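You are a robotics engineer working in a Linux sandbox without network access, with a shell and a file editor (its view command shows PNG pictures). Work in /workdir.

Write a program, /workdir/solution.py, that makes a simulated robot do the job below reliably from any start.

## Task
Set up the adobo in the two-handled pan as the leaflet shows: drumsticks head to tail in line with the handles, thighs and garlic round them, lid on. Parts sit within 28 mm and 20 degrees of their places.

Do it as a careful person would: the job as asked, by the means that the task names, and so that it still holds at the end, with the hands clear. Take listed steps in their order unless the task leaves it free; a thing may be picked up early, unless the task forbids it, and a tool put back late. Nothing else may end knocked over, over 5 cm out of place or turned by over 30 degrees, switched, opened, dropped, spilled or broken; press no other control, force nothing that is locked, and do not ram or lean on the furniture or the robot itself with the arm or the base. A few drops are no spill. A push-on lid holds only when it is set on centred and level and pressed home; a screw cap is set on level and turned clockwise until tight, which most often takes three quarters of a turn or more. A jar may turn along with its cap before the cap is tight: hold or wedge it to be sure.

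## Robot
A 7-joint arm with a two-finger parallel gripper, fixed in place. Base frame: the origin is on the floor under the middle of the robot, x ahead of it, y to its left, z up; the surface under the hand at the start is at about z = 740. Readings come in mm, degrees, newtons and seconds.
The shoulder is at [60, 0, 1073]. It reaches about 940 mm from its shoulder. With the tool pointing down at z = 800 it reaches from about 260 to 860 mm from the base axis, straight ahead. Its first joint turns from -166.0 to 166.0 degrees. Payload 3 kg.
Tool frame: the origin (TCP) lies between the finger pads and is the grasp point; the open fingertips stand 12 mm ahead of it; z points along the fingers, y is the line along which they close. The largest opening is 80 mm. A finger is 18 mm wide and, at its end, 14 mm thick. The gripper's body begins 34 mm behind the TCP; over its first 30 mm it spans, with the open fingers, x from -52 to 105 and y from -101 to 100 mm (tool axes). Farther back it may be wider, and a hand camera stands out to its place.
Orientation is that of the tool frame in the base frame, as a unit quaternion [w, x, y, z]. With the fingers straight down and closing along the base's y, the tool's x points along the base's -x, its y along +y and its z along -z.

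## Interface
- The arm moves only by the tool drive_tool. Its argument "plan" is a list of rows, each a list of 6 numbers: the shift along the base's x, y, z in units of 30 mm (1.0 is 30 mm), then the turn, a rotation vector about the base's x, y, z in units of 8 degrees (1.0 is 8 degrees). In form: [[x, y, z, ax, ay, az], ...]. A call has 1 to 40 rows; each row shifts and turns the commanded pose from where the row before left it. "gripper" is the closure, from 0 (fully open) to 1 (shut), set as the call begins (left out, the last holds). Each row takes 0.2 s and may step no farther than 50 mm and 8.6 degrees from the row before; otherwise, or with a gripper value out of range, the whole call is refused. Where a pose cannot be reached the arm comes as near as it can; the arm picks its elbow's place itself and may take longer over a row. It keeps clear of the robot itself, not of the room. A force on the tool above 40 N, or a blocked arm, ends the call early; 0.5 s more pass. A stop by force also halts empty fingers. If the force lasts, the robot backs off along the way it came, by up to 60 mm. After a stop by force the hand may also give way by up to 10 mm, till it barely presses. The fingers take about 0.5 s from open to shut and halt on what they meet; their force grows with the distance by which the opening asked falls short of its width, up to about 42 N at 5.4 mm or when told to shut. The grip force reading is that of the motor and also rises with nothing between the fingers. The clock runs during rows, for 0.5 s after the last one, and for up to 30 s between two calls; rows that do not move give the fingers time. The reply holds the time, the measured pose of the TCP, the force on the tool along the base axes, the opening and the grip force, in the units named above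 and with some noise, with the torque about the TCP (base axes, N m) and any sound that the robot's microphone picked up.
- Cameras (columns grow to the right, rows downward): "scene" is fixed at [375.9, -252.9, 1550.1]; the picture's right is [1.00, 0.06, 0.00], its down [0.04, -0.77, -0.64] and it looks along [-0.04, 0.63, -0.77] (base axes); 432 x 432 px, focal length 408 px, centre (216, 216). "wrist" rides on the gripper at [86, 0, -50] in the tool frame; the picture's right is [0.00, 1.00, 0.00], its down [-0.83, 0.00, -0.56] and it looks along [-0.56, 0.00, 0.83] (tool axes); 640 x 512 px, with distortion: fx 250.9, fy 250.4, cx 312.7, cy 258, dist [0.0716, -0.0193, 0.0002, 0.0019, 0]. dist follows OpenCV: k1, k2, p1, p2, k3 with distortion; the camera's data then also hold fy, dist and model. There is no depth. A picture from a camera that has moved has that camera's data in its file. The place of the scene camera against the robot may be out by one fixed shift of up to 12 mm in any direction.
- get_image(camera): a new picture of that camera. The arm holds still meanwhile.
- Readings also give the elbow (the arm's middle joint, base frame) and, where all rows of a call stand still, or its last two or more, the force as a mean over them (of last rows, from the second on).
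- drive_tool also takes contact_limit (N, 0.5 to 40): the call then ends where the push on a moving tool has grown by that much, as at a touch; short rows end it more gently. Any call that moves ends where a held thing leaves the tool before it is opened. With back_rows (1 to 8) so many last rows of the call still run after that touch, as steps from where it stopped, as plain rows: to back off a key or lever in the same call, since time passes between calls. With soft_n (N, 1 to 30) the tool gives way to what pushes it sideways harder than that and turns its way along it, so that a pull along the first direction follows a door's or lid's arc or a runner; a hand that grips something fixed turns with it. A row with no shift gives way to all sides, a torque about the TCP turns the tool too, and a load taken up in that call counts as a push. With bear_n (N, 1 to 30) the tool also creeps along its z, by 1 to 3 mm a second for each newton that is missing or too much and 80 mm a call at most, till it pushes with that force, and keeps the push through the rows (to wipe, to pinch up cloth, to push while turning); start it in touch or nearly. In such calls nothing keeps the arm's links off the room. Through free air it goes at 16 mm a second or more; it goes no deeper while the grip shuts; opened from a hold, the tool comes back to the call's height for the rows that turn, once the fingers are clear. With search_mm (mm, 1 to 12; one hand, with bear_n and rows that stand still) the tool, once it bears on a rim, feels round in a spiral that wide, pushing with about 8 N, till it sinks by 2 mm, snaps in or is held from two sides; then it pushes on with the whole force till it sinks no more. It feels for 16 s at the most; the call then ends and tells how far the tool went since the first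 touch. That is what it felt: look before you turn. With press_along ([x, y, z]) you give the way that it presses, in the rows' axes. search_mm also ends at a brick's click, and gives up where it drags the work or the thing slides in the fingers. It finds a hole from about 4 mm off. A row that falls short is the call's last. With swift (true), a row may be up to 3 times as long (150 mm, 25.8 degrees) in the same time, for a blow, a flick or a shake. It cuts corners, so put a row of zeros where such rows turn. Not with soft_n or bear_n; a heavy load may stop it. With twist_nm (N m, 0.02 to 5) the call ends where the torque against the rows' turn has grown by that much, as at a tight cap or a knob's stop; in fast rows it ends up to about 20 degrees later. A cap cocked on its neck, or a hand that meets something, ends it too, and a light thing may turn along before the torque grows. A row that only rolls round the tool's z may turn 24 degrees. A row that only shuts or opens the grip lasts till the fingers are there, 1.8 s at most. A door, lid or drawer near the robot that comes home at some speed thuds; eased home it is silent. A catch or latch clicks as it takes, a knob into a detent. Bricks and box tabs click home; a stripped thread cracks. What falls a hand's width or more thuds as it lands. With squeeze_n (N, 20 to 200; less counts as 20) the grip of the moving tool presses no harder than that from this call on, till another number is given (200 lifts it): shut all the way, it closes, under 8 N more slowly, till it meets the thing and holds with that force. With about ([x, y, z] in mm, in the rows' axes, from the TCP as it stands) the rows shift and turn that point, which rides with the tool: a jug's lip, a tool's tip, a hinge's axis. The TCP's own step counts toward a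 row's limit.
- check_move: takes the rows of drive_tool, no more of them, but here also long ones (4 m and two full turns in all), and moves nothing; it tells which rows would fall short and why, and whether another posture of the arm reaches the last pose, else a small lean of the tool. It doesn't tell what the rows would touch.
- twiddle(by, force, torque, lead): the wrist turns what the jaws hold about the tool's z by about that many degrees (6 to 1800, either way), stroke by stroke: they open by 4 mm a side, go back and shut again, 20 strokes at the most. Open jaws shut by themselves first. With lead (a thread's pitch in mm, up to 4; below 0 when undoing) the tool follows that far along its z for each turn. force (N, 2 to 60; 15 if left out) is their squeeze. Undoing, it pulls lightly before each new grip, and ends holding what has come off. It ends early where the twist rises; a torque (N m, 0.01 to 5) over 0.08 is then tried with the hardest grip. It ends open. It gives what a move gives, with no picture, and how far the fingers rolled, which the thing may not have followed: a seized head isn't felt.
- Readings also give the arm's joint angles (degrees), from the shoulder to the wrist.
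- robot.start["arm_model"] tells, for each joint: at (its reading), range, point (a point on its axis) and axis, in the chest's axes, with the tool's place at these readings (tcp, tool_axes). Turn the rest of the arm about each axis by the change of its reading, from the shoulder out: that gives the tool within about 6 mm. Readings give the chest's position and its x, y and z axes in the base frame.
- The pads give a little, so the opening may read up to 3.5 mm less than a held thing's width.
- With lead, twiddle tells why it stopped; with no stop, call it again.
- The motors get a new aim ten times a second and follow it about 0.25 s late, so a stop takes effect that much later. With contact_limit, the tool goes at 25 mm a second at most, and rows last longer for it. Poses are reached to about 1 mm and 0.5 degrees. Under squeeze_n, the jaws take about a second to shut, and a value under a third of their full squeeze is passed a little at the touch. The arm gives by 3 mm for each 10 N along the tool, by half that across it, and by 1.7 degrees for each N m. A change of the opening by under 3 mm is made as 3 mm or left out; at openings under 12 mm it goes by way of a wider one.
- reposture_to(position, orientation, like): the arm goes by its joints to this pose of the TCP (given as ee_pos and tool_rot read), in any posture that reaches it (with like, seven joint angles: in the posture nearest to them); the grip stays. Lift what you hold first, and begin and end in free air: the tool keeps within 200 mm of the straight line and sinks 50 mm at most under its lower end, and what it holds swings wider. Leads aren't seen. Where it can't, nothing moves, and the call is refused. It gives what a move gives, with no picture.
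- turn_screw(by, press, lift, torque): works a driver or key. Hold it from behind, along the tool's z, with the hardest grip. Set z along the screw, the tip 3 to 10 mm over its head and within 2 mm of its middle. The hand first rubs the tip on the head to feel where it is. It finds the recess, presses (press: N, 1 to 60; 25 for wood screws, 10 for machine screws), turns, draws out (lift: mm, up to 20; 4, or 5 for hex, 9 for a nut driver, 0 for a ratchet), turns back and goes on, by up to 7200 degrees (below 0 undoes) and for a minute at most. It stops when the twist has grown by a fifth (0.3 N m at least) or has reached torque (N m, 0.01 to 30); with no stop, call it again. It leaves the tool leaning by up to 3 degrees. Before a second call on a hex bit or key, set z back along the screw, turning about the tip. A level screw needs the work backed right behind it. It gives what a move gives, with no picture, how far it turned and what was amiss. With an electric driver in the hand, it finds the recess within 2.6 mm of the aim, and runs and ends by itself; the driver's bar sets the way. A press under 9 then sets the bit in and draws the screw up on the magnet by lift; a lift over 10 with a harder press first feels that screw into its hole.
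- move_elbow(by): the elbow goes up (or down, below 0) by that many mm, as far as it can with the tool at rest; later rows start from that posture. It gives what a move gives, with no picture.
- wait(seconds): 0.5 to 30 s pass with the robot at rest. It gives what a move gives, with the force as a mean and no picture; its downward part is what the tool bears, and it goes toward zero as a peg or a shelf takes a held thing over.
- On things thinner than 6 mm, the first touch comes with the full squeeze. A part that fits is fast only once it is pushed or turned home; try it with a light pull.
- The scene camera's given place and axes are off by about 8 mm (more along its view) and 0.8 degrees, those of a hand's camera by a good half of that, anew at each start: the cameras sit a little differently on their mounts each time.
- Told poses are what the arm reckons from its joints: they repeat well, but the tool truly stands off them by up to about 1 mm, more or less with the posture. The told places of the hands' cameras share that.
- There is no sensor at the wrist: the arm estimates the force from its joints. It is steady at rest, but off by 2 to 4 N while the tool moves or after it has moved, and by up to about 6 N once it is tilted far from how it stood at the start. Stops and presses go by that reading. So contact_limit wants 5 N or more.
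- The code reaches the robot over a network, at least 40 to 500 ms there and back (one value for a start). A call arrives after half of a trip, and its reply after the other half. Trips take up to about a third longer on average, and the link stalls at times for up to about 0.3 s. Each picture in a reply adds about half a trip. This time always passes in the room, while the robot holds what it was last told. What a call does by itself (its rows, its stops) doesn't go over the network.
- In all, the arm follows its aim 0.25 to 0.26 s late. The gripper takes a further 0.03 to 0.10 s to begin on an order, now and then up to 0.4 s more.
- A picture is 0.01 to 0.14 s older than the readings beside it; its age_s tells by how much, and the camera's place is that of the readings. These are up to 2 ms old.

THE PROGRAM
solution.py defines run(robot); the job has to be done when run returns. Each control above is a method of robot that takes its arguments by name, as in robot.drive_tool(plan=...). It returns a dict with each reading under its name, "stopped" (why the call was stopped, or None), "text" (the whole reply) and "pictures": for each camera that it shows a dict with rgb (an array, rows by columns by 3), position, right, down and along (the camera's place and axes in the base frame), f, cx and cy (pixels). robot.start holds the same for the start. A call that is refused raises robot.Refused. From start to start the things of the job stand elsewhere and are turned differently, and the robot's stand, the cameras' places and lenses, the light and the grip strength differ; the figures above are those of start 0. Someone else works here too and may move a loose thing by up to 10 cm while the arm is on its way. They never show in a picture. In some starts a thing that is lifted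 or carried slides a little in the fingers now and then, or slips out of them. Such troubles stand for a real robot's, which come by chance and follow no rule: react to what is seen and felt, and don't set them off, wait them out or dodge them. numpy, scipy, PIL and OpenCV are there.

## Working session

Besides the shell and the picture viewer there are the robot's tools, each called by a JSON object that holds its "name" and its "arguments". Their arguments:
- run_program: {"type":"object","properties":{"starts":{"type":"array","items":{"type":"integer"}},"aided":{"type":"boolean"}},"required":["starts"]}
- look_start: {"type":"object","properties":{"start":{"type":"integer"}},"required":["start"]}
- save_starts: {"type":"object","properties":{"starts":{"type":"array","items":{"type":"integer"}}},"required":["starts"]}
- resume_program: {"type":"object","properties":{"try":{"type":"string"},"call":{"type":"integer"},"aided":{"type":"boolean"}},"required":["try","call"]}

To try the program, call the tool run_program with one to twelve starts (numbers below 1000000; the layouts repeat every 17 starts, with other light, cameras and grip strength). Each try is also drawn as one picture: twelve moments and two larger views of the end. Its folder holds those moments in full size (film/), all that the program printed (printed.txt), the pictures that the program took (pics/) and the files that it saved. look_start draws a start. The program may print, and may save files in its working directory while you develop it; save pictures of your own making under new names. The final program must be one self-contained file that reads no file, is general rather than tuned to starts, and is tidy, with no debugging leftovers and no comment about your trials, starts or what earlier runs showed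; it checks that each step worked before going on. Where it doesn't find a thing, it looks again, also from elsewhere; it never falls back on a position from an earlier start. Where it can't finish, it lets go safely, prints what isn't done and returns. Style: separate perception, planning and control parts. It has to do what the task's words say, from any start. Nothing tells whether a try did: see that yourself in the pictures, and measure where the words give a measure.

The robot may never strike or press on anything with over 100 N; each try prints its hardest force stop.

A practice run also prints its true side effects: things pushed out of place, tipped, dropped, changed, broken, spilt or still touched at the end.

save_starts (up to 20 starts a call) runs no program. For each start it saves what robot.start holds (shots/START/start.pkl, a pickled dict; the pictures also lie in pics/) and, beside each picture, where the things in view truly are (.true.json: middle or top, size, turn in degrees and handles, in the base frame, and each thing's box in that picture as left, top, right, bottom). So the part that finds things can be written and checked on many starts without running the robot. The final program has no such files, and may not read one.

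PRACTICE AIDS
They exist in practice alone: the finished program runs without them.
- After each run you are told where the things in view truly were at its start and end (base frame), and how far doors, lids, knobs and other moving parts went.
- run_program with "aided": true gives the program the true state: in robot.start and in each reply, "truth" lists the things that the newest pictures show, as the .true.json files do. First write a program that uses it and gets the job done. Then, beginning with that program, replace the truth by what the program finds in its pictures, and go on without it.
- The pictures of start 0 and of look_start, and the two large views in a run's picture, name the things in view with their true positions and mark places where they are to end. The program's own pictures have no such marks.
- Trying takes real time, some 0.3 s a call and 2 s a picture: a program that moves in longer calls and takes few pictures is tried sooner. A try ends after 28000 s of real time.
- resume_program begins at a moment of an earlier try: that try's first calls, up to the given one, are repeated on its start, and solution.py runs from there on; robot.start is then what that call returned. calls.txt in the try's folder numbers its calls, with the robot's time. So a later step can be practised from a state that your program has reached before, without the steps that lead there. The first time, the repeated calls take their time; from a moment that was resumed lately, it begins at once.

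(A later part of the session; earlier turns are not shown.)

```bash
cd /workdir && cat src/40_pieces.py src/45_scene.py src/50_viewplan.py
```

```text
# ======================================================================================
# Perception: the pieces of food
# ======================================================================================

def _grain(view, neutral):
    """The fine light and dark pattern of the chicken in a picture, and zero elsewhere."""
    rgb = cv2.GaussianBlur(view.rgb.astype(np.float32), (0, 0), 1.1)
    meat = (cv2.GaussianBlur(warmth(rgb), (0, 0), 1.5) > neutral + 0.07).astype(np.float32)
    meat = cv2.erode(cv2.morphologyEx(meat, cv2.MORPH_CLOSE, disc(2)), disc(1))
    shade = np.log(rgb[..., 1] + 12)
    around = cv2.GaussianBlur(shade * meat, (0, 0), 4.0) / (cv2.GaussianBlur(meat, (0, 0), 4.0) + 1e-3)
    return ((shade - around) * meat).clip(-0.3, 0.3)


def _streaks(view):
    """Thin lines in a picture, as vectors whose angle is twice that of the line's normal."""
    shade = cv2.GaussianBlur(np.log(view.rgb.mean(-1, dtype=np.float32) + 12), (0, 0), 0.9)
    xx, yy, xy = (cv2.Sobel(shade, -1, *order, scale=0.25) for order in ((2, 0), (0, 2), (1, 1)))
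    line = cv2.GaussianBlur(np.dstack([xx * xx - yy * yy, 2 * xy * (xx + yy), xx * xx + yy * yy + 2 * xy * xy]), (0, 0), 1.0)
    return line[..., :2] / (line[..., 2:] + 0.004 ** 2)


@dataclass
class Looks:
    """What this room's light and camera make of things: the warmth of the white tray, and the
    grain on the upper side of each kind of chicken."""
    neutral: float
    patterns: dict = field(default_factory=dict)

    @classmethod
    def of_tray(cls, scan):
        colours = scan.colour[scan.in_view & (scan.height < FLOOR_Z + 7.0)]
        palest = colours[colours.min(1) >= np.percentile(colours.min(1), 80)]
        return cls(float(np.clip(np.median(warmth(palest)), -0.04, 0.08)))


class PieceFitter:
    """Fits the known shapes to one scan. Many poses are handled at once, as arrays R and p."""

    LEAST_MATCH = 0.45

    def __init__(self, scan, looks):
        self.scan, self.grid, self.patterns = scan, scan.grid, looks.patterns
        tint = cv2.GaussianBlur(warmth(scan.colour), (0, 0), 1.0) - looks.neutral
        self.height = cv2.GaussianBlur(ndimage.median_filter(scan.height, 3), (0, 0), 0.7)
        meat = ndimage.binary_closing(tint > 0.075, disc(2))
        raised = self.height > FLOOR_Z + 7.0
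        self.patches = {DRUMSTICK: meat & raised, THIGH: meat & raised, GARLIC: (tint < 0.11) & raised}
        self.outside = {}
        for shape, patch in self.patches.items():
            distance = cv2.GaussianBlur(ndimage.distance_transform_edt(~patch), (0, 0), 1.0)
            self.outside[shape] = np.dstack([distance * self.grid.cell, *np.gradient(distance)[::-1]])
        self.grains = [_grain(view, looks.neutral) for view in scan.views]
        self.streaks = [_streaks(view) for view in scan.views]
        self.random = np.random.default_rng(0)

    def pieces(self):
        """The pieces that the scan shows, the surest first."""
        fits = [self._fit(shape, top) for shape in self.patches for top in self._tops(shape)]
        pieces = []
        for _, piece in sorted(fits, key=lambda fit: -fit[0]):
            if piece.match > self.LEAST_MATCH and all(max(piece.overlap(p), p.overlap(piece)) < 0.2 for p in pieces):
                pieces.append(piece)
        return pieces

    def learn_patterns(self, pieces):
        """Keeps the grain of the chicken that lies right side up."""
        for shape in (DRUMSTICK, THIGH):
            poses = [piece.pose for piece in pieces if piece.shape is shape and piece.tilt < 15.0 and piece.match > 0.7]
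            if poses and shape not in self.patterns:
                grain, weight = self._grain_at(shape, np.array([q.R for q in poses]), np.array([q.p for q in poses]))
                self.patterns[shape] = np.average(grain, 0, weight) * np.minimum(3 * weight.max(0), 1)

    def _tops(self, shape):
        """Summits of the height map that have the shape's colour."""
        usable = self.patches[shape] & self.scan.in_view & (self.height < RIM_Z + 25.0)
        mound = cv2.GaussianBlur(np.where(usable, self.height - FLOOR_Z, 0.0), (0, 0), 3.5)
        solid = cv2.GaussianBlur((usable & self.scan.known).astype(float), (0, 0), 5.0)
        summits = (mound >= ndimage.maximum_filter(mound, footprint=disc(9))) & (mound > 17.0) & (solid > 0.3)
        cells = sorted(zip(*np.nonzero(summits)), key=lambda cell: -solid[cell])[:12]
        return [np.array([self.grid.x[cell], self.grid.y[cell], self.height[cell]]) for cell in cells]

    def _fit(self, shape, top):
        """The best pose of the shape with its crown near that summit, and how much that explains."""
        angles = np.array(list(product(range(0, 360, 20), (0,) if shape.standing else (0, 20, -20, 45, -45), shape.rolls)))
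        R, roll = Rotation.from_euler("ZYX", angles, degrees=True).as_matrix(), angles[:, 2]
        skin = shape.points[::4] @ R.transpose(0, 2, 1)
        crown = np.exp((skin[..., 2] - skin[..., 2].max(1, keepdims=True)) / 3.0)
        p = top - (skin * crown[..., None]).sum(1) / crown.sum(1)[:, None] - 2.0 * UP
        for keep, thinning, rounds, slack in ((20, 8, 3, 7.0), (18 if shape.standing else 4, 3, 7, 3.5)):
            best = self._best_of_each(roll, self._match(shape, R, p, 4, slack), keep)
            R, p, roll = R[best], p[best], roll[best]
            for _ in range(rounds):
                R, p = self._settle(shape, R, p, thinning, slack)
        match = self._match(shape, R, p, 1, 2.5)
        merit = match + 0.05 * (roll == 0) + (self._looks(shape, R, p) if shape.standing else 0.0)
        rivals = [k for k in self._best_of_each(roll, merit, 1) if match[k] > max(0.3, match.max() - 0.25)]
        merit, R, p = max([self._polish(shape, R[k], p[k]) for k in rivals] or [(0.0, R[0], p[0])], key=lambda f: f[0])
        match = float(self._match(shape, R[None], p[None], 1, 2.5)[0])
        return merit * len(shape.points), Piece(shape, Pose(p, R), match)

    @staticmethod
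    def _best_of_each(groups, merit, count):
        order = np.argsort(-merit)
        return np.concatenate([order[groups[order] == group][:count] for group in np.unique(groups)])

    def _polish(self, shape, R, p):
        """Random search near a pose for the best agreement in both shape and looks."""
        for spread in (1.5, 1.2, 0.8, 0.5):
            steps = np.vstack([np.zeros(6), self.random.normal(0, spread, (23, 6))])
            turns = steps[:, 3:] * ((5.0, 5.0, 0.0) if shape.standing else (4.0, 1.0, 1.2))
            Rs, ps = R @ from_rotvec(turns), p + steps[:, :3] * (1.0, 1.0, 0.5)
            merit = self._match(shape, Rs, ps, 2, 2.5) + self._looks(shape, Rs, ps) + 0.05 * (Rs[:, 2, 2] > 0.96)
            R, p = Rs[merit.argmax()], ps[merit.argmax()]
        return merit.max(), R, p

    def _compare(self, shape, R, p, thinning):
        """The skin's points and normals, their weights seen from above, whether their height is known,
        how far the scanned surface lies over them, and how far and which way they leave their colour."""
        points = shape.points[::thinning] @ R.transpose(0, 2, 1) + p[:, None]
        normals = shape.normals[::thinning] @ R.transpose(0, 2, 1)
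        row, column, inside = self.grid.index(points)
        facing = np.where(normals[..., 2] > 0.2, normals[..., 2], 0.0)
        facing *= (inside & self.scan.in_view[row, column]) / facing.sum(1, keepdims=True)
        gap = (self.height[row, column] - points[..., 2]) * np.maximum(normals[..., 2], 0.2)
        return points, normals, facing, self.scan.known[row, column], gap, self.outside[shape][row, column]

    def _match(self, shape, R, p, thinning, slack):
        """About 1 where the scan shows the whole upper side of the shape, 0 or less where it does not."""
        points, _, facing, known, gap, outside = self._compare(shape, R, p, thinning)
        close = np.exp(-0.5 * (gap / slack) ** 2)
        merit = np.where(known, close - (1 - close) * np.where(gap < 0, 1.0, 0.4), 0.5 * close)
        merit = np.where(outside[..., 0] > slack, np.where(gap > 3 * slack, -0.3, -1.0), merit)
        sunk = np.maximum(TABLE_Z - 1.0 - points[..., 2].min(1), 0.0)
        return (merit * facing).sum(1) - 0.03 * sunk

    def _settle(self, shape, R, p, thinning, slack):
        """One Gauss-Newton step toward the scanned heights and into the patch of the right colour.
        The turn about the shape's own x is held, as its form tells little about that."""
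        points, normals, facing, known, gap, outside = self._compare(shape, R, p, thinning)
        ways = np.concatenate([normals, np.dstack([outside[..., 1:], np.zeros_like(gap)])], 1)
        misses = np.concatenate([gap, -outside[..., 0]], 1)
        strays = (facing > 0) * (outside[..., 0] > 1) * facing.max(1, keepdims=True)
        weights = np.concatenate([facing * np.where(known, 1.0, 0.15), 0.5 * strays], 1)
        weights = weights / (1 + (misses / (1.5 * slack)) ** 2) ** 2
        slopes = np.concatenate([ways, np.cross(np.tile(points - p[:, None], (1, 2, 1)), ways) @ R], -1)
        weighted = (slopes * weights[..., None]).transpose(0, 2, 1)
        damping = np.diag([0.007] * 3 + ([1e6] * 3 if shape.standing else [1e6, 3.0, 3.0]))
        step = np.linalg.solve(weighted @ slopes + damping, weighted @ misses[..., None])[..., 0]
        return R @ Rotation.from_rotvec(step[:, 3:]).as_matrix(), p + step[:, :3]

    def _looks(self, shape, R, p):
        """A bonus where the garlic's streaks run toward its stem, or the chicken's grain is as learnt."""
        if shape.standing:
            return 0.6 * self._streaks_along(shape, R, p)
        if shape not in self.patterns:
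            return 0.0
        grain, weight = self._grain_at(shape, R, p)
        expected = 0.6 * self.patterns[shape]
        return 0.2 * (weight * expected * (2 * grain - expected)).sum(1) / (0.4 * (expected ** 2).sum())

    def _sights(self, shape, R, p, images):
        """For each view: the view, the skin's points, the image there, and how squarely it sees them."""
        points = shape.points @ R.transpose(0, 2, 1) + p[:, None]
        for view, image in zip(self.scan.views, images):
            values, seen = view.sample(points, image)
            sight = np.einsum("ni,nij->nj", view.camera.p - p, R)
            square = sight @ shape.normals.T / np.linalg.norm(sight, axis=1)[:, None]
            yield view, points, values, np.maximum(square - (0.7 if shape.standing else 0.35), 0.0) * seen

    def _grain_at(self, shape, R, p):
        total, weight = 0.0, 1e-6
        for _, _, values, share in self._sights(shape, R, p, self.grains):
            total, weight = total + values * share, weight + share
        return total / weight, weight / len(self.grains)

    def _streaks_along(self, shape, R, p):
        meridians = np.cross(shape.normals, np.cross(UP, shape.points))
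        meridians = meridians / np.linalg.norm(meridians, axis=1)[:, None] @ R.transpose(0, 2, 1)
        total, weight = 0.0, 1e-6
        for view, points, values, share in self._sights(shape, R, p, self.streaks):
            run = view.project(points + meridians) - view.project(points)
            angle = 2 * np.arctan2(run[..., 1], run[..., 0])
            total = total - ((values[..., 0] * np.cos(angle) + values[..., 1] * np.sin(angle)) * share).sum(1)
            weight = weight + share.sum(1)
        return total / weight


def still_in_place(view, piece, scan):
    """Whether a new picture shows the piece where the scan had it."""
    footprint = np.isfinite(scan.grid.top_of(piece.pose.apply(piece.shape.skin)))
    patch = ndimage.binary_dilation(footprint, disc(3))
    rows, columns = (slice(cells.min(), cells.max() + 1) for cells in np.nonzero(patch))
    points, patch = scan.grid.points(scan.height)[rows, columns], patch[rows, columns]

    def detail(colours):
        shade = np.log(colours.mean(-1, dtype=np.float32) + 12)
        return cv2.GaussianBlur(shade, (0, 0), 0.8) - cv2.GaussianBlur(shade, (0, 0), 3.0)

    before, blurred, scores = detail(scan.colour[rows, columns]), cv2.GaussianBlur(view.rgb, (0, 0), 1.5), {}
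    for shift in product(range(-8, 9, 2), repeat=2):
        colours, seen = view.sample(points + (*shift, 0.0), blurred)
        usable = patch & ndimage.binary_erosion(seen, disc(2), border_value=1)
        if usable.sum() > 0.3 * patch.sum():
            scores[shift] = np.corrcoef(before[usable], detail(colours)[usable])[0, 1]
    best = max(scores, key=scores.get, default=None)
    return best is not None and scores[best] > 0.45 and np.hypot(*best) < 3.0


def free_tray_spots(scan, looks, pieces, pan):
    """Points on the tray's floor that lie well inside its rim, the innermost first."""
    pale = (np.abs(warmth(scan.colour) - looks.neutral) < 0.06) & (scan.colour.mean(-1) > 70.0)
    floor = pale & scan.in_view & (scan.height < TRAY_RIM_Z + 4.0)
    for piece in pieces:
        floor |= ndimage.binary_dilation(np.isfinite(scan.grid.top_of(piece.points)), disc(7))
    floor &= scan.grid.distance_to(pan.p) > PAN_OUTER_RADIUS + 10.0
    inside = ndimage.distance_transform_edt(np.pad(ndimage.binary_fill_holes(floor), 1))[1:-1, 1:-1] * scan.grid.cell
    inside, points = inside[::16, ::16], scan.grid.points(0.0)[::16, ::16]
    return list(points[inside > 50.0][np.argsort(-inside[inside > 50.0])])


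def _pan_points():
    """Points on the pan's wall and handles, in its own frame."""
    ring = np.array([heading(angle) for angle in np.arange(0.0, 360.0, 1.5)])
    levels = [(np.interp(z, (FLOOR_Z, RIM_Z), (PAN_FLOOR_RADIUS, PAN_INNER_RADIUS)), z)
              for z in np.linspace(FLOOR_Z, RIM_Z, 12)] + [(PAN_OUTER_RADIUS, RIM_Z)]
    handles = [(x, side * y, HANDLE_Z + 6.0) for x in range(-42, 43, 6) for side in (-1, 1)
               for y in np.linspace(PAN_OUTER_RADIUS, HANDLE_REACH, 6)]
    return np.vstack([radius * ring + z * UP for radius, z in levels] + [handles])


class Scene:
    """What is known of the table: the pan, the pieces of food and whatever else stands up from it."""

    PAN_POINTS = _pan_points()
    TRUSTED_RADIUS = 190.0

    def __init__(self, pan, tray):
        self.pan, self.tray = pan, tray
        self.looks = None
        self.pieces = []
        self.scan_of = {}
        self.others = np.zeros((0, 3))
        self.tray_spots = []

    def in_pan(self, point):
        return level_distance(point, self.pan.p) < PAN_OUTER_RADIUS

    def absorb(self, views, centre):
        """Replaces what is known of the pan's inside, or of the table round `centre`, by a new scan."""
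        scan = Scan(views, centre, self.pan)
        self.looks = self.looks or Looks.of_tray(scan)
        fitter = PieceFitter(scan, self.looks)
        found = fitter.pieces()
        fitter.learn_patterns(found)

        def shown(piece):
            if self.in_pan(piece.pose.p) != self.in_pan(centre):
                return False
            return scan.grid.lookup(scan.in_view, piece.points, False).mean() > 0.85

        fresh = [piece for piece in found if shown(piece)]
        self.pieces = fresh + [old for old in self.pieces if not shown(old) and all(old.overlap(p) < 0.1 for p in fresh)]
        self.scan_of = {piece: self.scan_of.get(piece, scan) for piece in self.pieces}
        self._note_others(scan, found)
        if level_distance(centre, self.tray) < 40.0:
            self.tray_spots = free_tray_spots(scan, self.looks, fresh, self.pan)

    def _note_others(self, scan, pieces):
        """Keeps the tall things of a scan that are neither the pan nor a known piece."""
        tall = ndimage.binary_opening(scan.known & (scan.height > TRAY_RIM_Z + 9.0), disc(2))
        tall &= np.abs(scan.grid.distance_to(self.pan.p) - PAN_INNER_RADIUS) > 25.0
        for piece in pieces + self.pieces:
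            tall &= ~ndimage.binary_dilation(np.isfinite(scan.grid.top_of(piece.points)), disc(10))
        kept = self.others[~scan.grid.lookup(scan.in_view, self.others, False)]
        self.others = np.vstack([kept, scan.grid.points(scan.height)[::3, ::3][tall[::3, ::3]]])

    def forget(self, piece):
        self.pieces = [other for other in self.pieces if other is not piece]

    def obstacles(self, near, without, reach=190.0):
        """Points of everything but one piece that lie within `reach` of a place."""
        points = np.vstack([self.pan.apply(self.PAN_POINTS), self.others]
                           + [piece.points for piece in self.pieces if piece is not without])
        return points[(np.linalg.norm(points[:, :2] - near[:2], axis=1) < reach) & (points[:, 2] > FLOOR_Z + 4.0)]

    def filled(self, within):
        """The piece that lies in each slot to within that share of the tolerance, by slot."""
        return {slot: piece for slot, piece in product(LEAFLET, self.pieces)
                if piece.shape is slot.shape and slot.misfit(piece, self.pan) < within}

    def count(self, shape):
        return sum(piece.shape is shape for piece in self.pieces)


# ======================================================================================
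# Planning: where to look from and what the arm reaches
# ======================================================================================

SURVEY_BEARINGS = ((-10.0, 35.0, 80.0), (120.0, 58.0, 12.0, -50.0, -90.0))


def survey_pose(bearing):
    return Pose(SHOULDER + 490.0 * heading(bearing) + 1080.0 * UP, hand_axes(bearing, -5.0))


def viewpoint(target, height=310.0, offset=(0.0, 0.0), yaw_offset=0.0, slant=0.0):
    """Tool pose that shows the target in the part of the picture that the fingers leave free.
    The camera stands `height` over the floor of the pan and `offset` ahead of and beside its usual
    place; `yaw_offset` and `slant` swing it round the target."""
    bearing, reach = azimuth(target), level_distance(target, SHOULDER)
    stand = float(np.clip(reach, 370.0, 550.0))
    lean = from_rotvec(-np.degrees(np.arctan2(reach - stand, height)) * heading(bearing + 90))
    axes = lean @ hand_axes(bearing + yaw_offset, slant - 26.0)
    camera = (SHOULDER + (stand + offset[0]) * heading(bearing) + offset[1] * heading(bearing + 90)
              - height * np.tan(np.radians(slant)) * heading(bearing + yaw_offset))
    return Pose(at_height(camera, FLOOR_Z + height) - axes @ CAMERA_IN_TOOL, axes)


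def scan_viewpoints(target, height=315.0, yaw_offset=0.0):
    """Three views side by side, for stereo."""
    return [viewpoint(target, height, height * np.array(offset), yaw_offset)
            for offset in ((-0.11, 0.0), (0.13, -0.14), (0.13, 0.14))]


def calibration_viewpoints(target):
    """Views of one spot that differ in turn and tilt, as the camera's calibration needs."""
    target = SHOULDER + min(level_distance(target, SHOULDER), 600.0) * heading(azimuth(target))
    return [viewpoint(target, 260.0, (-20.0, 0.0), yaw_offset, 24.0) for yaw_offset in (80.0, -60.0)]


def wrist_angles(pose):
    """How far the wrist is from the shoulder, and how far it is bent from the line of the forearm."""
    upper_arm, forearm, fingers = 326.6, 392.7, pose.R[:, 2]
    flange = pose.p - 207.0 * fingers - (SHOULDER + SHOULDER_Z * UP)
    outward = flange - (flange @ fingers) * fingers
    wrist = flange - 88.0 * outward / np.linalg.norm(outward)
    span = np.linalg.norm(wrist)
    fold = np.arccos(np.clip((forearm ** 2 + span ** 2 - upper_arm ** 2) / (2 * forearm * span), -1, 1))
    forearm_lean = 77.9 + np.degrees(np.arcsin(wrist[2] / span) - fold)
    finger_lean = np.degrees(np.arctan2(fingers @ heading(yaw_of(wrist)), -fingers[2]))
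    return span, forearm_lean - finger_lean


def in_reach(pose):
    """Whether the arm gets there with its wrist clear of its stops and of the stretched pose."""
    span, bend = wrist_angles(pose)
    least_bend = -12.0 if pose.R[2, 2] < -0.999 else 12.0
    return span < 706.0 and bend > least_bend and abs(hand_angles(pose)[0] - azimuth(pose.p) - 45.0) < 145.0
```

```bash
cd /workdir && cat src/55_plan.py src/60_arm.py
```

```text
# ======================================================================================
# Planning: how to take a piece and how to let it go
# ======================================================================================

FINGER_HALF_WIDTH = 9.0
FINGER_TIP = 12.0
RELEASE_GAP = 3.5                   # each finger moves this far off a piece to let it go
CLEAR_Z = RIM_Z + 12.0              # nothing that the hand passes over is higher
BODY_CORNERS = np.array([(x, side * y, z) for side in (-1, 1) for x, y, z in (
    (-22, 101, -34), (22, 101, -34), (-32, 101, -64), (32, 101, -64), (-32, 101, -95), (32, 101, -95),
    (106, 22, -34), (106, 22, -75), (-52, 45, -48), (-60, 45, -200))], float)


def _finger_thickness(z):
    return np.interp(z, (-22.0, -6.0), (26.5, 14.0))


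def _finger_corners(opening):
    return np.array([(x, side * (opening / 2 + _finger_thickness(z)), z) for side in (-1, 1)
                     for x in (-FINGER_HALF_WIDTH, FINGER_HALF_WIDTH) for z in (FINGER_TIP, -22.0)])


def _finger_clearance(points, opening):
    """Least distance from the fingers to points in the tool frame, over the last axis but one."""
    x, y, z = np.abs(points[..., 0]), np.abs(points[..., 1]) - opening / 2, points[..., 2]
    return np.maximum.reduce([x - FINGER_HALF_WIDTH, -y - RELEASE_GAP, y - _finger_thickness(z),
                              z - FINGER_TIP]).min(-1, initial=99.0)


def _body_clearance(points):
    """The same for the hand's body, its camera, and the bracket and plug between them."""
    x, y, z = points[..., 0], np.abs(points[..., 1]), points[..., 2]
    palm = np.maximum.reduce([np.abs(x) - np.interp(z, (-64.0, -34.0), (32.0, 22.0)), y - 101.0, z + 34.0])
    camera = np.maximum.reduce([np.abs(x - 86.0) - 20.0, y - 22.0, z + 34.0])
    between = np.maximum.reduce([np.abs(x - 10.0) - 62.0, y - 45.0, z + 48.0])
    return np.minimum.reduce([palm, camera, between]).min(-1, initial=99.0)


def _floor_clearance(pose, opening):
    return min(pose.apply(_finger_corners(opening))[:, 2].min() - FLOOR_Z,
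               pose.apply(BODY_CORNERS)[:, 2].min() - TRAY_RIM_Z)


def _tightness(clearance):
    """Cost of passing this close to something."""
    return 0.4 * np.maximum(4.0 - clearance, 0.0) ** 2


@dataclass
class Grip:
    pose: Pose                      # of the tool as the fingers begin to close
    opening: float
    width: float                    # of the piece between the pads
    held: Pose                      # of the piece in the tool frame, once the fingers have closed
    cost: float


@dataclass
class Goal:
    """Where a piece may be set down: `aims` are (cost, point, yaw or None), `leans` are the hand's
    (pitch, roll), and `worst_tilt` is how far from right side up the piece may be let go."""
    aims: list
    leans: list
    worst_tilt: float
    tilt_cost: float


@dataclass
class Transfer:
    """The hand's poses for moving one piece, in the order in which it passes them."""
    piece: Piece
    grip: Grip
    hover: Pose
    near: Pose
    lifted: Pose
    over: Pose
    entry: Pose
    release: Pose
    cost: float

    @property
    def poses(self):
        return [self.hover, self.near, self.grip.pose, self.near, self.lifted, self.over, self.entry, self.release]


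def slot_goal(slot, pan):
    shifts = ((0, 0), (3, 0), (-3, 0), (0, 3), (0, -3), (7, 0), (-7, 0), (0, 7), (0, -7), (13, 0), (-13, 0), (0, 13), (0, -13))
    yaw = None if slot.shape.standing else yaw_of(pan.R[:, 0]) + slot.yaw
    aims = [(np.hypot(*shift) / 5.0, pan.apply((*np.add(slot.aim, shift), 0.0)), yaw) for shift in shifts]
    return Goal(aims, list(product((0, 10, -10, 20, -20, 30, -30), (0, 5, -5, 10, -10, 16, -16))), 24.0, 0.08)


def tray_goal(spots, worst_tilt):
    """Anywhere on the tray, as nearly right side up as the hand can turn it."""
    aims = [(0.1 * rank, spot, None) for rank, spot in enumerate(spots[:24])]
    return Goal(aims, list(product(range(-60, 61, 15), (0, 15, -15, 25, -25, 35, -35, 45, -45))), worst_tilt, 0.25)


class TransferPlanner:
    """Searches grips and releases for one piece, the cheapest first."""

    DROPS = np.array([1.5, 4, 7, 10, 13, 16, 19, 22, 25, 28, 31, 34, 37, 40, 44, 48, 52])

    def __init__(self, scene, piece, goal, failed_grips):
        self.scene, self.piece, self.goal, self.failed_grips = scene, piece, goal, failed_grips
        self.skin = piece.points
        self.skin_normals = piece.shape.normals @ piece.pose.R.T
        self.balance = piece.pose.apply(piece.shape.balance)
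        self.around = scene.obstacles(piece.pose.p, piece)
        self.beside = scene.obstacles(piece.pose.p, piece, 100.0)
        self.around_aims = [scene.obstacles(point, piece, 150.0) for _, point, _ in goal.aims]
        self.lean_axes = np.array([hand_axes(0.0, *lean) for lean in goal.leans])

    def transfers(self, wanted=6):
        """A few good transfers, the best first."""
        found = []
        for bound, grip in self._grips():
            if len(found) >= wanted or (found and bound > min(transfer.cost for transfer in found)):
                break
            for candidate in (grip, self._turned_round(grip)):
                release = self._release(candidate) if in_reach(candidate.pose) else None
                if release:
                    found.append(self._path(candidate, *release))
        return sorted(found, key=lambda transfer: transfer.cost)

    def _lean_costs(self, up):
        """For each of the goal's leans, the cost of letting go with the piece's top along `up` of the tool."""
        tilts = np.degrees(np.arccos((self.lean_axes[:, 2] @ up).clip(-1, 1)))
        costs = self.goal.tilt_cost * tilts + 0.02 * np.abs(self.goal.leans).sum(1)
        return np.where(tilts <= self.goal.worst_tilt, costs, np.inf)

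    def _grips(self):
        """Yields the best grip for each attitude of the hand, with a lower bound of the whole cost, rising."""
        standing, top = self.piece.shape.standing, self.piece.pose.R[:, 2]
        attitudes = []
        for skew, pitch, roll in product(range(0, 180, 15) if standing else (0, 7, -7, 14, -14),
                                         (0, 10, -10, 20, -20, 32, -32, 45, -45), (0, 7, -7, 13, -13, 19, -19)):
            R = hand_axes(yaw_of(self.piece.pose.R[:, 2 if standing else 0]) + skew, pitch, roll)
            own = 0.05 * abs(pitch) + 0.12 * abs(roll) + (0.0 if standing else 0.1 * abs(skew))
            up = R.T @ top
            attitudes.append((own + min(self._lean_costs(up).min(), self._lean_costs(up * (-1, -1, 1)).min()), own, R))
        waiting = []
        for bound, own, R in sorted(attitudes, key=lambda attitude: attitude[0]) + [(np.inf, 0.0, None)]:
            while waiting and waiting[0][0] <= bound:
                yield waiting.pop(0)
            if bound == np.inf:
                return
            grip = self._best_grip(R)
            if grip:
                waiting.append((bound + grip.cost, replace(grip, cost=grip.cost + own)))
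                waiting.sort(key=lambda entry: entry[0])

    def _best_grip(self, R):
        """The best place for the fingers with the hand in this attitude, or None."""
        skin, normals, beside = ((self.skin - self.balance) @ R, self.skin_normals @ R, (self.beside - self.balance) @ R)
        best = None
        for x in (0, 4, -4) if self.piece.shape.standing else range(-32, 33, 4):
            slab = np.abs(skin[:, 0] - x) < FINGER_HALF_WIDTH
            lane = beside[np.abs(beside[:, 0] - x) < FINGER_HALF_WIDTH + 2.0]
            for z in skin[slab, 2].mean() - np.array([1.0, 4.0, 7.0, 10.0, 13.0]) if slab.sum() > 50 else ():
                grip = self._try_grip(R, x, z, skin[slab], normals[slab], lane, best.cost if best else np.inf)
                best = grip or best
        return best

    def _try_grip(self, R, x, z, skin, normals, lane, to_beat):
        """A grip with the TCP at x and z from the piece's balance point, if it costs less than `to_beat`."""
        padded = skin[:, 2] - z < FINGER_TIP - 3.0
        lane = lane[lane[:, 2] - z < FINGER_TIP + 2.0]
        cost, faces, gaps = (x / 14.0) ** 2, [], []
        if padded.sum() < 20:
            return None
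        for side in (1, -1):
            out = np.where(padded, side * skin[:, 1], -np.inf)
            touch = out > out.max() - 1.0
            normal = normals[touch].mean(0)
            slant = np.degrees(np.arctan2(np.hypot(normal[0], min(normal[2], 0.0)), side * normal[1]))
            near_tip = max(skin[touch, 2].mean() - z - 3.0, 0.0)
            outer = lane[side * lane[:, 1] > out.max() - 3.0]
            room = (side * outer[:, 1] - _finger_thickness(outer[:, 2] - z)).min(initial=99.0) - out.max()
            if slant > 32.0 or room < -2.0:
                return None
            cost += (slant / 16.0) ** 2 + (near_tip / 4.0) ** 2 + _tightness(room / 2)
            faces.append(side * out.max())
            gaps.append(float(np.clip(room / 2, 1.5, 8.0)))
        width, middle = faces[0] - faces[1], (faces[0] + faces[1]) / 2
        opening = width + sum(gaps)
        pose = Pose(self.balance + R @ (x, middle + (gaps[0] - gaps[1]) / 2, z), R)
        cost += sum(3.0 for failed in self.failed_grips if np.linalg.norm(failed.p - pose.p) < 5.0
                    and abs(failed.R[:, 1] @ R[:, 1]) > 0.99)
        if cost >= to_beat or opening > FULL_OPENING or _floor_clearance(pose, opening) < 2.0:
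            return None
        around = pose.inverse().apply(np.vstack([self.around[::2], self.skin[::4]]))
        clearance = max(_body_clearance(around), _body_clearance(around * (-1, -1, 1)))
        cost += _tightness(clearance)
        if clearance < 1.0 or cost >= to_beat:
            return None
        closed = Pose(self.balance + R @ (x, middle, z), R)
        return Grip(pose, opening, width, closed.inverse() @ self.piece.pose, cost)

    @staticmethod
    def _turned_round(grip):
        half_turn = Pose(np.zeros(3), turn("z", 180.0))
        return replace(grip, pose=grip.pose @ half_turn, held=half_turn @ grip.held)

    def _release(self, grip):
        """The best pose to let go in, and its cost, or None."""
        if _body_clearance(grip.pose.inverse().apply(self.around)) < 1.0:
            return None
        lean_costs, options = self._lean_costs(grip.held.R[:, 2]), []
        for lean in np.argsort(lean_costs)[:14]:
            axes = self.lean_axes[lean]
            for index, (aim_cost, point, yaw) in enumerate(self.goal.aims):
                yaws = np.arange(0, 360, 15) + yaw_of(self.scene.pan.R[:, 0]) if yaw is None else [yaw - yaw_of(axes @ grip.held.R[:, 0])]
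                for hand_yaw in yaws:
                    twist = abs(wrap(hand_yaw - azimuth(point) - 45.0)) + abs(hand_angles(grip.pose)[0] - azimuth(grip.pose.p) - 45.0)
                    options.append((lean_costs[lean] + aim_cost + 0.002 * twist, index, hand_yaw, lean))
        best, best_cost = None, np.inf
        for cost, index, hand_yaw, lean in sorted(options)[:400]:
            if cost >= best_cost:
                break
            pose, extra = self._lowest_release(grip, turn("z", hand_yaw) @ self.lean_axes[lean], index)
            if cost + extra < best_cost:
                best, best_cost = pose, cost + extra
        return (best, best_cost) if best else None

    def _lowest_release(self, grip, R, index):
        """The height at which to let go over an aim, with the hand clear, and its cost."""
        shape, around = self.piece.shape, self.around_aims[index]
        piece = Pose(self.goal.aims[index][1], R @ grip.held.R)
        piece = piece.raised_to(FLOOR_Z - (shape.points @ piece.R[2]).min())
        tool = piece @ grip.held.inverse()
        if not in_reach(tool):
            return None, np.inf
        close = piece.inverse().apply(around)
        close = close[(np.abs(close) < np.abs(shape.points).max(0) + 4.0).all(1)]
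        room = -shape.depth(close).max() if len(close) else 4.0
        if room < -3.0:
            return None, np.inf
        opening = grip.width + 2 * RELEASE_GAP
        local = tool.inverse().apply(around)
        lifts = self.DROPS[:, None, None] * R[2]
        fingers = _finger_clearance(local[np.abs(local[:, :2]).max(1) < 75.0] - lifts, opening)
        body = _body_clearance(local[local[:, 2] < -15.0][::2] - lifts)
        floor = _floor_clearance(tool, opening) + self.DROPS
        fall = self.DROPS + piece.apply(shape.balance)[2] - FLOOR_Z - shape.rest_height - shape.balance[2]
        costs = 0.1 * fall + _tightness(fingers) + _tightness(body) + _tightness(floor) + 0.3 * _tightness(room)
        costs[np.minimum.reduce([fingers, body, floor]) < 1.0] = np.inf
        return tool.shifted(self.DROPS[costs.argmin()] * UP), costs.min()

    def _path(self, grip, release, cost):
        """Adds the poses that lead to the grip and from there over the rim to the release."""
        def backed_off(pose):
            return pose.shifted(-30.0 * pose.R[:, 2])

        def over(pose, attitudes, points, clear):
            lowest = min((points @ R[2]).min() for R in attitudes)
            return pose.raised_to(max(pose.p[2], clear - lowest))

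        hand = np.vstack([BODY_CORNERS, _finger_corners(grip.opening)])
        loaded = np.vstack([hand, grip.held.apply(self.piece.shape.points)])
        swing = [hand_axes(*angles) for angles in np.linspace(hand_angles(grip.pose), hand_angles(release), 7)]
        near, entry = backed_off(grip.pose), release.shifted(25.0 * UP)
        return Transfer(self.piece, grip, over(near, [near.R], hand, CLEAR_Z), near,
                        over(near, swing, loaded, CLEAR_Z + 10.0), over(entry, swing, loaded, CLEAR_Z + 10.0),
                        entry, release, grip.cost + cost)


# ======================================================================================
# Control
# ======================================================================================

class Setback(Exception):
    """A step did not go as planned; the job looks again and goes on from what it sees."""


class Arm:
    """Moves the hand and takes pictures with it."""

    SAFE_Z = 900.0
    EASY_POSTURE = (10.0, 0.0, 120.0, 0.0, 50.0)

    def __init__(self, robot):
        self.robot = robot
        self.reading = robot.start
        self.mount = np.zeros(6)

    @property
    def pose(self):
        w, x, y, z = self.reading["tool_rot"]
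        return Pose(np.array(self.reading["ee_pos"], float), Rotation.from_quat([x, y, z, w]).as_matrix())

    @property
    def opening(self):
        return float(self.reading["grip_width"])

    def picture(self):
        picture = self.robot.get_image(camera="wrist")["pictures"]["wrist"]
        return View(picture, self.pose, self.opening, self.mount)

    def is_at(self, goal, within=5.0):
        here = self.pose
        return np.linalg.norm(here.p - goal.p) < within and np.linalg.norm(to_rotvec(here.R @ goal.R.T)) < 3.0

    def move(self, goal, stride=35.0, opening=None, **options):
        """Goes straight to the pose, or round the base if that is far. Tells whether it got there."""
        if opening is not None:
            options["gripper"] = self._closure(opening)
        rows = self._rows_to(goal, stride) + [[0.0] * 6]
        for first in range(0, len(rows), 40):
            self.reading = self.robot.drive_tool(plan=rows[first:first + 40], **options)
            if self.reading["stopped"]:
                break
        return not self.reading["stopped"] and self.is_at(goal)

    def rise(self, z):
        if self.pose.p[2] < z - 3.0:
            self.move(self.pose.raised_to(z))

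    def travel(self, goal, opening=None):
        """Takes the empty hand to a pose in free air, over everything on the table."""
        level = max(self.SAFE_Z, min(goal.p[2], self.pose.p[2]))
        self.rise(self.SAFE_Z)
        above = goal.raised_to(max(goal.p[2], level if goal.p[2] < self.SAFE_Z else 0.0))
        if not self.move(above, 42.0, opening) and not self.move(above, 25.0):
            self._unwind(above)
        if not self.is_at(goal) and not self.move(goal):
            raise Setback("the hand did not get to where it was sent")

    def set_opening(self, opening, **options):
        self.reading = self.robot.drive_tool(plan=[[0.0] * 6], gripper=self._closure(opening), **options)

    def _unwind(self, goal):
        """Goes by the joints to high over the goal, which frees a wrist that has run into its stops."""
        self.rise(1000.0)
        goal = goal.raised_to(max(goal.p[2], 1000.0))
        x, y, z, w = Rotation.from_matrix(goal.R).as_quat()
        like = [azimuth(goal.p), *self.EASY_POSTURE, azimuth(goal.p) - hand_angles(goal)[0]]
        try:
            self.reading = self.robot.reposture_to(position=goal.p.tolist(), orientation=[w, x, y, z],
                                                   like=[float(angle) for angle in like])
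        except self.robot.Refused as refusal:
            raise Setback(f"the arm cannot go there: {refusal}") from None

    @staticmethod
    def _closure(opening):
        return float(np.clip(1.0 - opening / FULL_OPENING, 0.0, 1.0))

    def _rows_to(self, goal, stride):
        """Rows along chords of at most 45 degrees round the shoulder, starting and ending gently."""
        start = self.pose
        ends = np.array([[level_distance(pose.p, SHOULDER), azimuth(pose.p), pose.p[2]] for pose in (start, goal)])
        chords = int(abs(ends[1, 1] - ends[0, 1]) / 45.0) + 1
        corners = np.array([SHOULDER + radius * heading(bearing) + z * UP
                            for radius, bearing, z in np.linspace(ends[0], ends[1], chords + 1)])
        way = chords * np.linalg.norm(np.diff(corners, axis=0), axis=1).max()
        angles, swing = hand_angles(start), hand_angles(goal) - hand_angles(start)
        count = int(max(way / stride, np.abs(swing).sum() / 8.0)) + 1
        weights = np.ones(count) if count < 3 else np.r_[0.5, np.ones(count - 1), 0.5]
        rows, last = [], start
        for share in np.cumsum(weights) / weights.sum():
            place = [np.interp(share * chords, np.arange(chords + 1), column) for column in corners.T]
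            pose = Pose(np.array(place), hand_axes(*(angles + share * swing)))
            rows.append(np.r_[(pose.p - last.p) / 30.0, to_rotvec(pose.R @ last.R.T) / 8.0].tolist())
            last = pose
        return rows
```

```bash
cd /workdir && cat dev_collect.py devlib.py t_plan.py mont.py; ls runs
```

```text
import pickle, builtins
LOG=open('log.txt','w')
def print(*a): builtins.print(*a,file=LOG,flush=True)
class Rec:
    def __init__(s,r): s.r=r; s.start=r.start; s.truth=None; s.pic=None; s.Refused=r.Refused
    def drive_tool(s,**k):
        o=s.r.drive_tool(**k)
        if o['stopped'] or 'reach' in o['text']: print('   !',o['stopped'],o['ee_pos'],o['joint angles'],[l for l in o['text'].split('\n') if 'reach' in l])
        return o
    def reposture_to(s,**k): print('reposture'); return s.r.reposture_to(**k)
    def get_image(s,**k):
        o=s.r.get_image(**k); s.truth=o.get('truth'); s.pic=o['pictures']['wrist']; return o
def run(robot):
    rec=Rec(robot); arm=Arm(rec); data=[]
    rng=np.random.default_rng(int(abs(robot.start['pictures']['scene']['position'][0])*10))
    def snap(tag):
        v=arm.picture(); data.append(dict(tag=tag,pic=rec.pic,tool=(v.tool.p,v.tool.R),w=v.opening,truth=rec.truth,q=arm.reading['joint angles'])); return v
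    def scan(c,tag):
        for o in SCAN_OFFSETS:
            arm.travel(viewpoint(c,offset=o),80); snap(tag); data[-1]['centre']=np.array(c,float)
        return rec.truth
    try:
        get=lambda T,n:[t for t in T if n in t['name']]
        V=[]
        for b in SURVEY_BEARINGS[0][::-1]:
            arm.travel(survey_pose(b)); V.append(snap('survey'))
        pc=spot_pan(V); food=spot_food(V,pc)[0]; print(pc,food,spot_lid(V))
        T0=robot.start['truth']; pan=get(T0,'handled')[0]; py=pan['yaw']
        if np.cos(np.radians(py+90-azimuth(pc)))<0: py+=180
        P=Pose(at_height(pan['centre'],0),turn('z',py))
        arm.travel(viewpoint(pc,340)); snap('cal')
        for p in calibration_viewpoints(food): arm.travel(p); snap('cal')
        T=scan(food,'scan')
        items=get(T,'drum')+get(T,'thigh')+get(T,'garlic')
        slots=[(0,0,-90),(-57,0,90),(57,0,90),(0,95,0),(0,-95,180),(-103,0,0),(103,0,0)]
        for k,t in enumerate(items):
            c=np.array(t['centre']); kind=t['name'][-1]; oy=t['yaw'] if kind!='d' else items[0]['yaw']+90
            gx={'k':-24,'h':-12,'d':0}[kind]; tp=P.apply([slots[k][0],slots[k][1],0])+gx*heading(py+slots[k][2]); d=py+slots[k][2]-oy
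            gp=at_height(c+gx*heading(oy),{'k':768,'h':762,'d':765}[kind])
            yaw=min([oy,oy+180],key=lambda y:max(abs(wrap(y-azimuth(c)-45)),abs(wrap(y+d-azimuth(tp)-45))))
            g=Pose(gp,hand_axes(yaw))
            arm.travel(g.raised_to(840),{'k':56,'h':70,'d':62}[kind]); snap('hover'); arm.move(g.raised_to(798)); arm.move(g,contact_limit=8); t0=arm.reading['t']; arm.set_opening(0,squeeze_n=20)
            print(t['name'],arm.opening,arm.reading['grasp_force'],arm.reading['t']-t0)
            arm.move(g.raised_to(860),20)
            over=Pose(at_height(tp,860),hand_axes(yaw+d))
            s=rng.choice([rng.uniform(0,1),1.0,rng.uniform(.8,1)]) if k>0 or rng.random()<.5 else 1.0
            a=hand_angles(g)+s*(hand_angles(over)-hand_angles(g)); a[1]+=rng.uniform(-15,15); a[2]+=rng.uniform(-15,15)*(1 if kind=='d' else 2)
            p=at_height(gp+s*(tp-gp),860 if s<1 else 830)
            arm.move(Pose(at_height(p,860),hand_axes(a[0])),25); snap('held')
            if abs(a[2])>12: p[2]=865
            arm.move(Pose(p,hand_axes(*a)),25)
            arm.set_opening(80)
            arm.rise(930)
            inpan=level_distance(p,pc)<130
            T=scan(pc if inpan else p,'scan')
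            print(round(s,2),[(x['name'][-5:],x['tilt'],x['foot_top_z'][0]) for x in get(T,'chicken')+get(T,'garlic')])
            for j in range(k+1,len(items)):
                m=[x for x in get(T,items[j]['name']) if level_distance(x['centre'],items[j]['centre'])<25]
                if m: items[j]=m[0]
    finally:
        pickle.dump(data,open('data.pkl','wb'))
import pickle,os,numpy as np,cv2,core
from core import *
from mont import mont
def view(d,mount=np.zeros(6)): return View(d['pic'],Pose(*d['tool']),d['w'],mount)
def tr(T,n): return [t for t in T if n in t['name']]
def load(run):
    D=pickle.load(open(f'runs/{run}/data.pkl','rb'))
    f=f'tmp/mount_{run}.npy'
    if not os.path.exists(f):
        c=[d for d in D if d['tag']=='scan'][0]['centre']
        np.save(f,calibrate_mount([view(d) for d in D[3:9]],c))
    return D,np.load(f)
def scans(run,fresh=False):
    f=f'tmp/scans_{run}.pkl'
    if fresh or not os.path.exists(f):
        D,m=load(run); S=[d for d in D if d['tag']=='scan']; out=[]; t=tr(D[3]['truth'],'handled')[0]; pan=Pose(at_height(t['centre'],0),turn('z',t['yaw']))
        for i in range(0,len(S)-2,3):
            T={(t['name'],tuple(t['centre'])):t for d in S[i:i+3] for t in d['truth']}
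            out.append((Scan([view(d,m) for d in S[i:i+3]],S[i]['centre'],pan),list(T.values())))
        pickle.dump(out,open(f,'wb'))
    return pickle.load(open(f,'rb'))
def hmap(s):
    c=cv2.applyColorMap(np.uint8(np.clip((s.height-734)*3,0,255)),cv2.COLORMAP_JET); c[~s.known]//=3; return c
RUNS=[f'011_start{s}' for s in (17,19,22,26,28,30,32,33)]
from devlib import *
import time,sys
def scene_of(r,ks):
    D,m=load(r); S=[d for d in D if d['tag']=='scan']
    sc=Scene(locate_pan([view(D[3],m)],tr(D[3]['truth'],'handled')[0]['centre']),S[0]['centre'])
    for k in ks: sc.absorb([view(d,m) for d in S[3*k:3*k+3]],S[3*k]['centre'])
    return sc,D,m
def show(t,sc):
    g=t.grip; loc=t.piece.pose.inverse()@g.pose; pl=sc.pan.inverse()@t.release@g.held
    return f"{t.piece.shape.name[:5]} cost {t.cost:.1f} grip {g.cost:.1f} at {loc.p.round()} z {g.pose.p[2]:.0f} skew {wrap(2*(hand_angles(g.pose)[0]-yaw_of(t.piece.pose.R[:,0])))/2:.0f} lean {hand_angles(g.pose)[1:].round()} open {g.opening:.0f} w {g.width:.0f} | place {pl.p.round()} tilt {Piece(None,pl).tilt:.0f} z {t.release.p[2]:.0f} lean {hand_angles(t.release)[1:].round()} yaw {hand_angles(g.pose)[0]-azimuth(g.pose.p):.0f}>{hand_angles(t.release)[0]-azimuth(t.release.p):.0f}"
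if __name__=='__main__':
  for r in RUNS[:int(sys.argv[1])]:
    sc,D,m=scene_of(r,[0]); print(r,len(sc.pieces),len(sc.others),len(sc.tray_spots))
    print('  hover',[(still_in_place(view(d,m),p,sc.scan_of[p])) for d in D if d['tag']=='hover' for p in [min(sc.pieces,key=lambda p:level_distance(p.pose.p,d['tool'][0]))]])
    for slot in LEAFLET:
        t0=time.time(); c=[p for p in sc.pieces if p.shape is slot.shape and not sc.in_pan(p.pose.p)]
        if not c: print('none'); continue
        ts=[t for p in c for t in TransferPlanner(sc,p,slot_goal(slot,sc.pan),[]).transfers()]
        if not ts: print('no plan',slot.place); continue
        t=min(ts,key=lambda t:t.cost); print('  ',show(t,sc),round(time.time()-t0,1))
        sc.forget(t.piece); pl=t.release@t.grip.held; sc.pieces.append(Piece(slot.shape,Pose(at_height(pl.p,FLOOR_Z+slot.shape.rest_height),turn('z',yaw_of(pl.R[:,0])))))
import cv2, numpy as np, sys
def mont(files, cols, out, scale=1.0, labels=None):
    ims=[cv2.imread(f) if isinstance(f,str) else f for f in files]
    h=max(i.shape[0] for i in ims); w=max(i.shape[1] for i in ims)
    rows=(len(ims)+cols-1)//cols
    M=np.zeros((rows*h,cols*w,3),np.uint8)
    for k,i in enumerate(ims):
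        i=i.copy()
        cv2.putText(i,str(labels[k] if labels else k),(5,20),0,0.7,(0,255,255),2)
        M[k//cols*h:k//cols*h+i.shape[0],k%cols*w:k%cols*w+i.shape[1]]=i
    if scale!=1: M=cv2.resize(M,None,fx=scale,fy=scale,interpolation=cv2.INTER_AREA if scale<1 else cv2.INTER_CUBIC)
    cv2.imwrite(out,M)
002_start1
003_start0
004_start0
005_start0
006_start11
007_start11
008_start1
008_start2
008_start4
008_start5
008_start6
008_start7
008_start8
008_start9
009_start10
009_start12
009_start13
009_start14
009_start15
009_start3
010_start12
011_start17
011_start19
011_start22
011_start26
011_start28
011_start30
011_start32
011_start33
```

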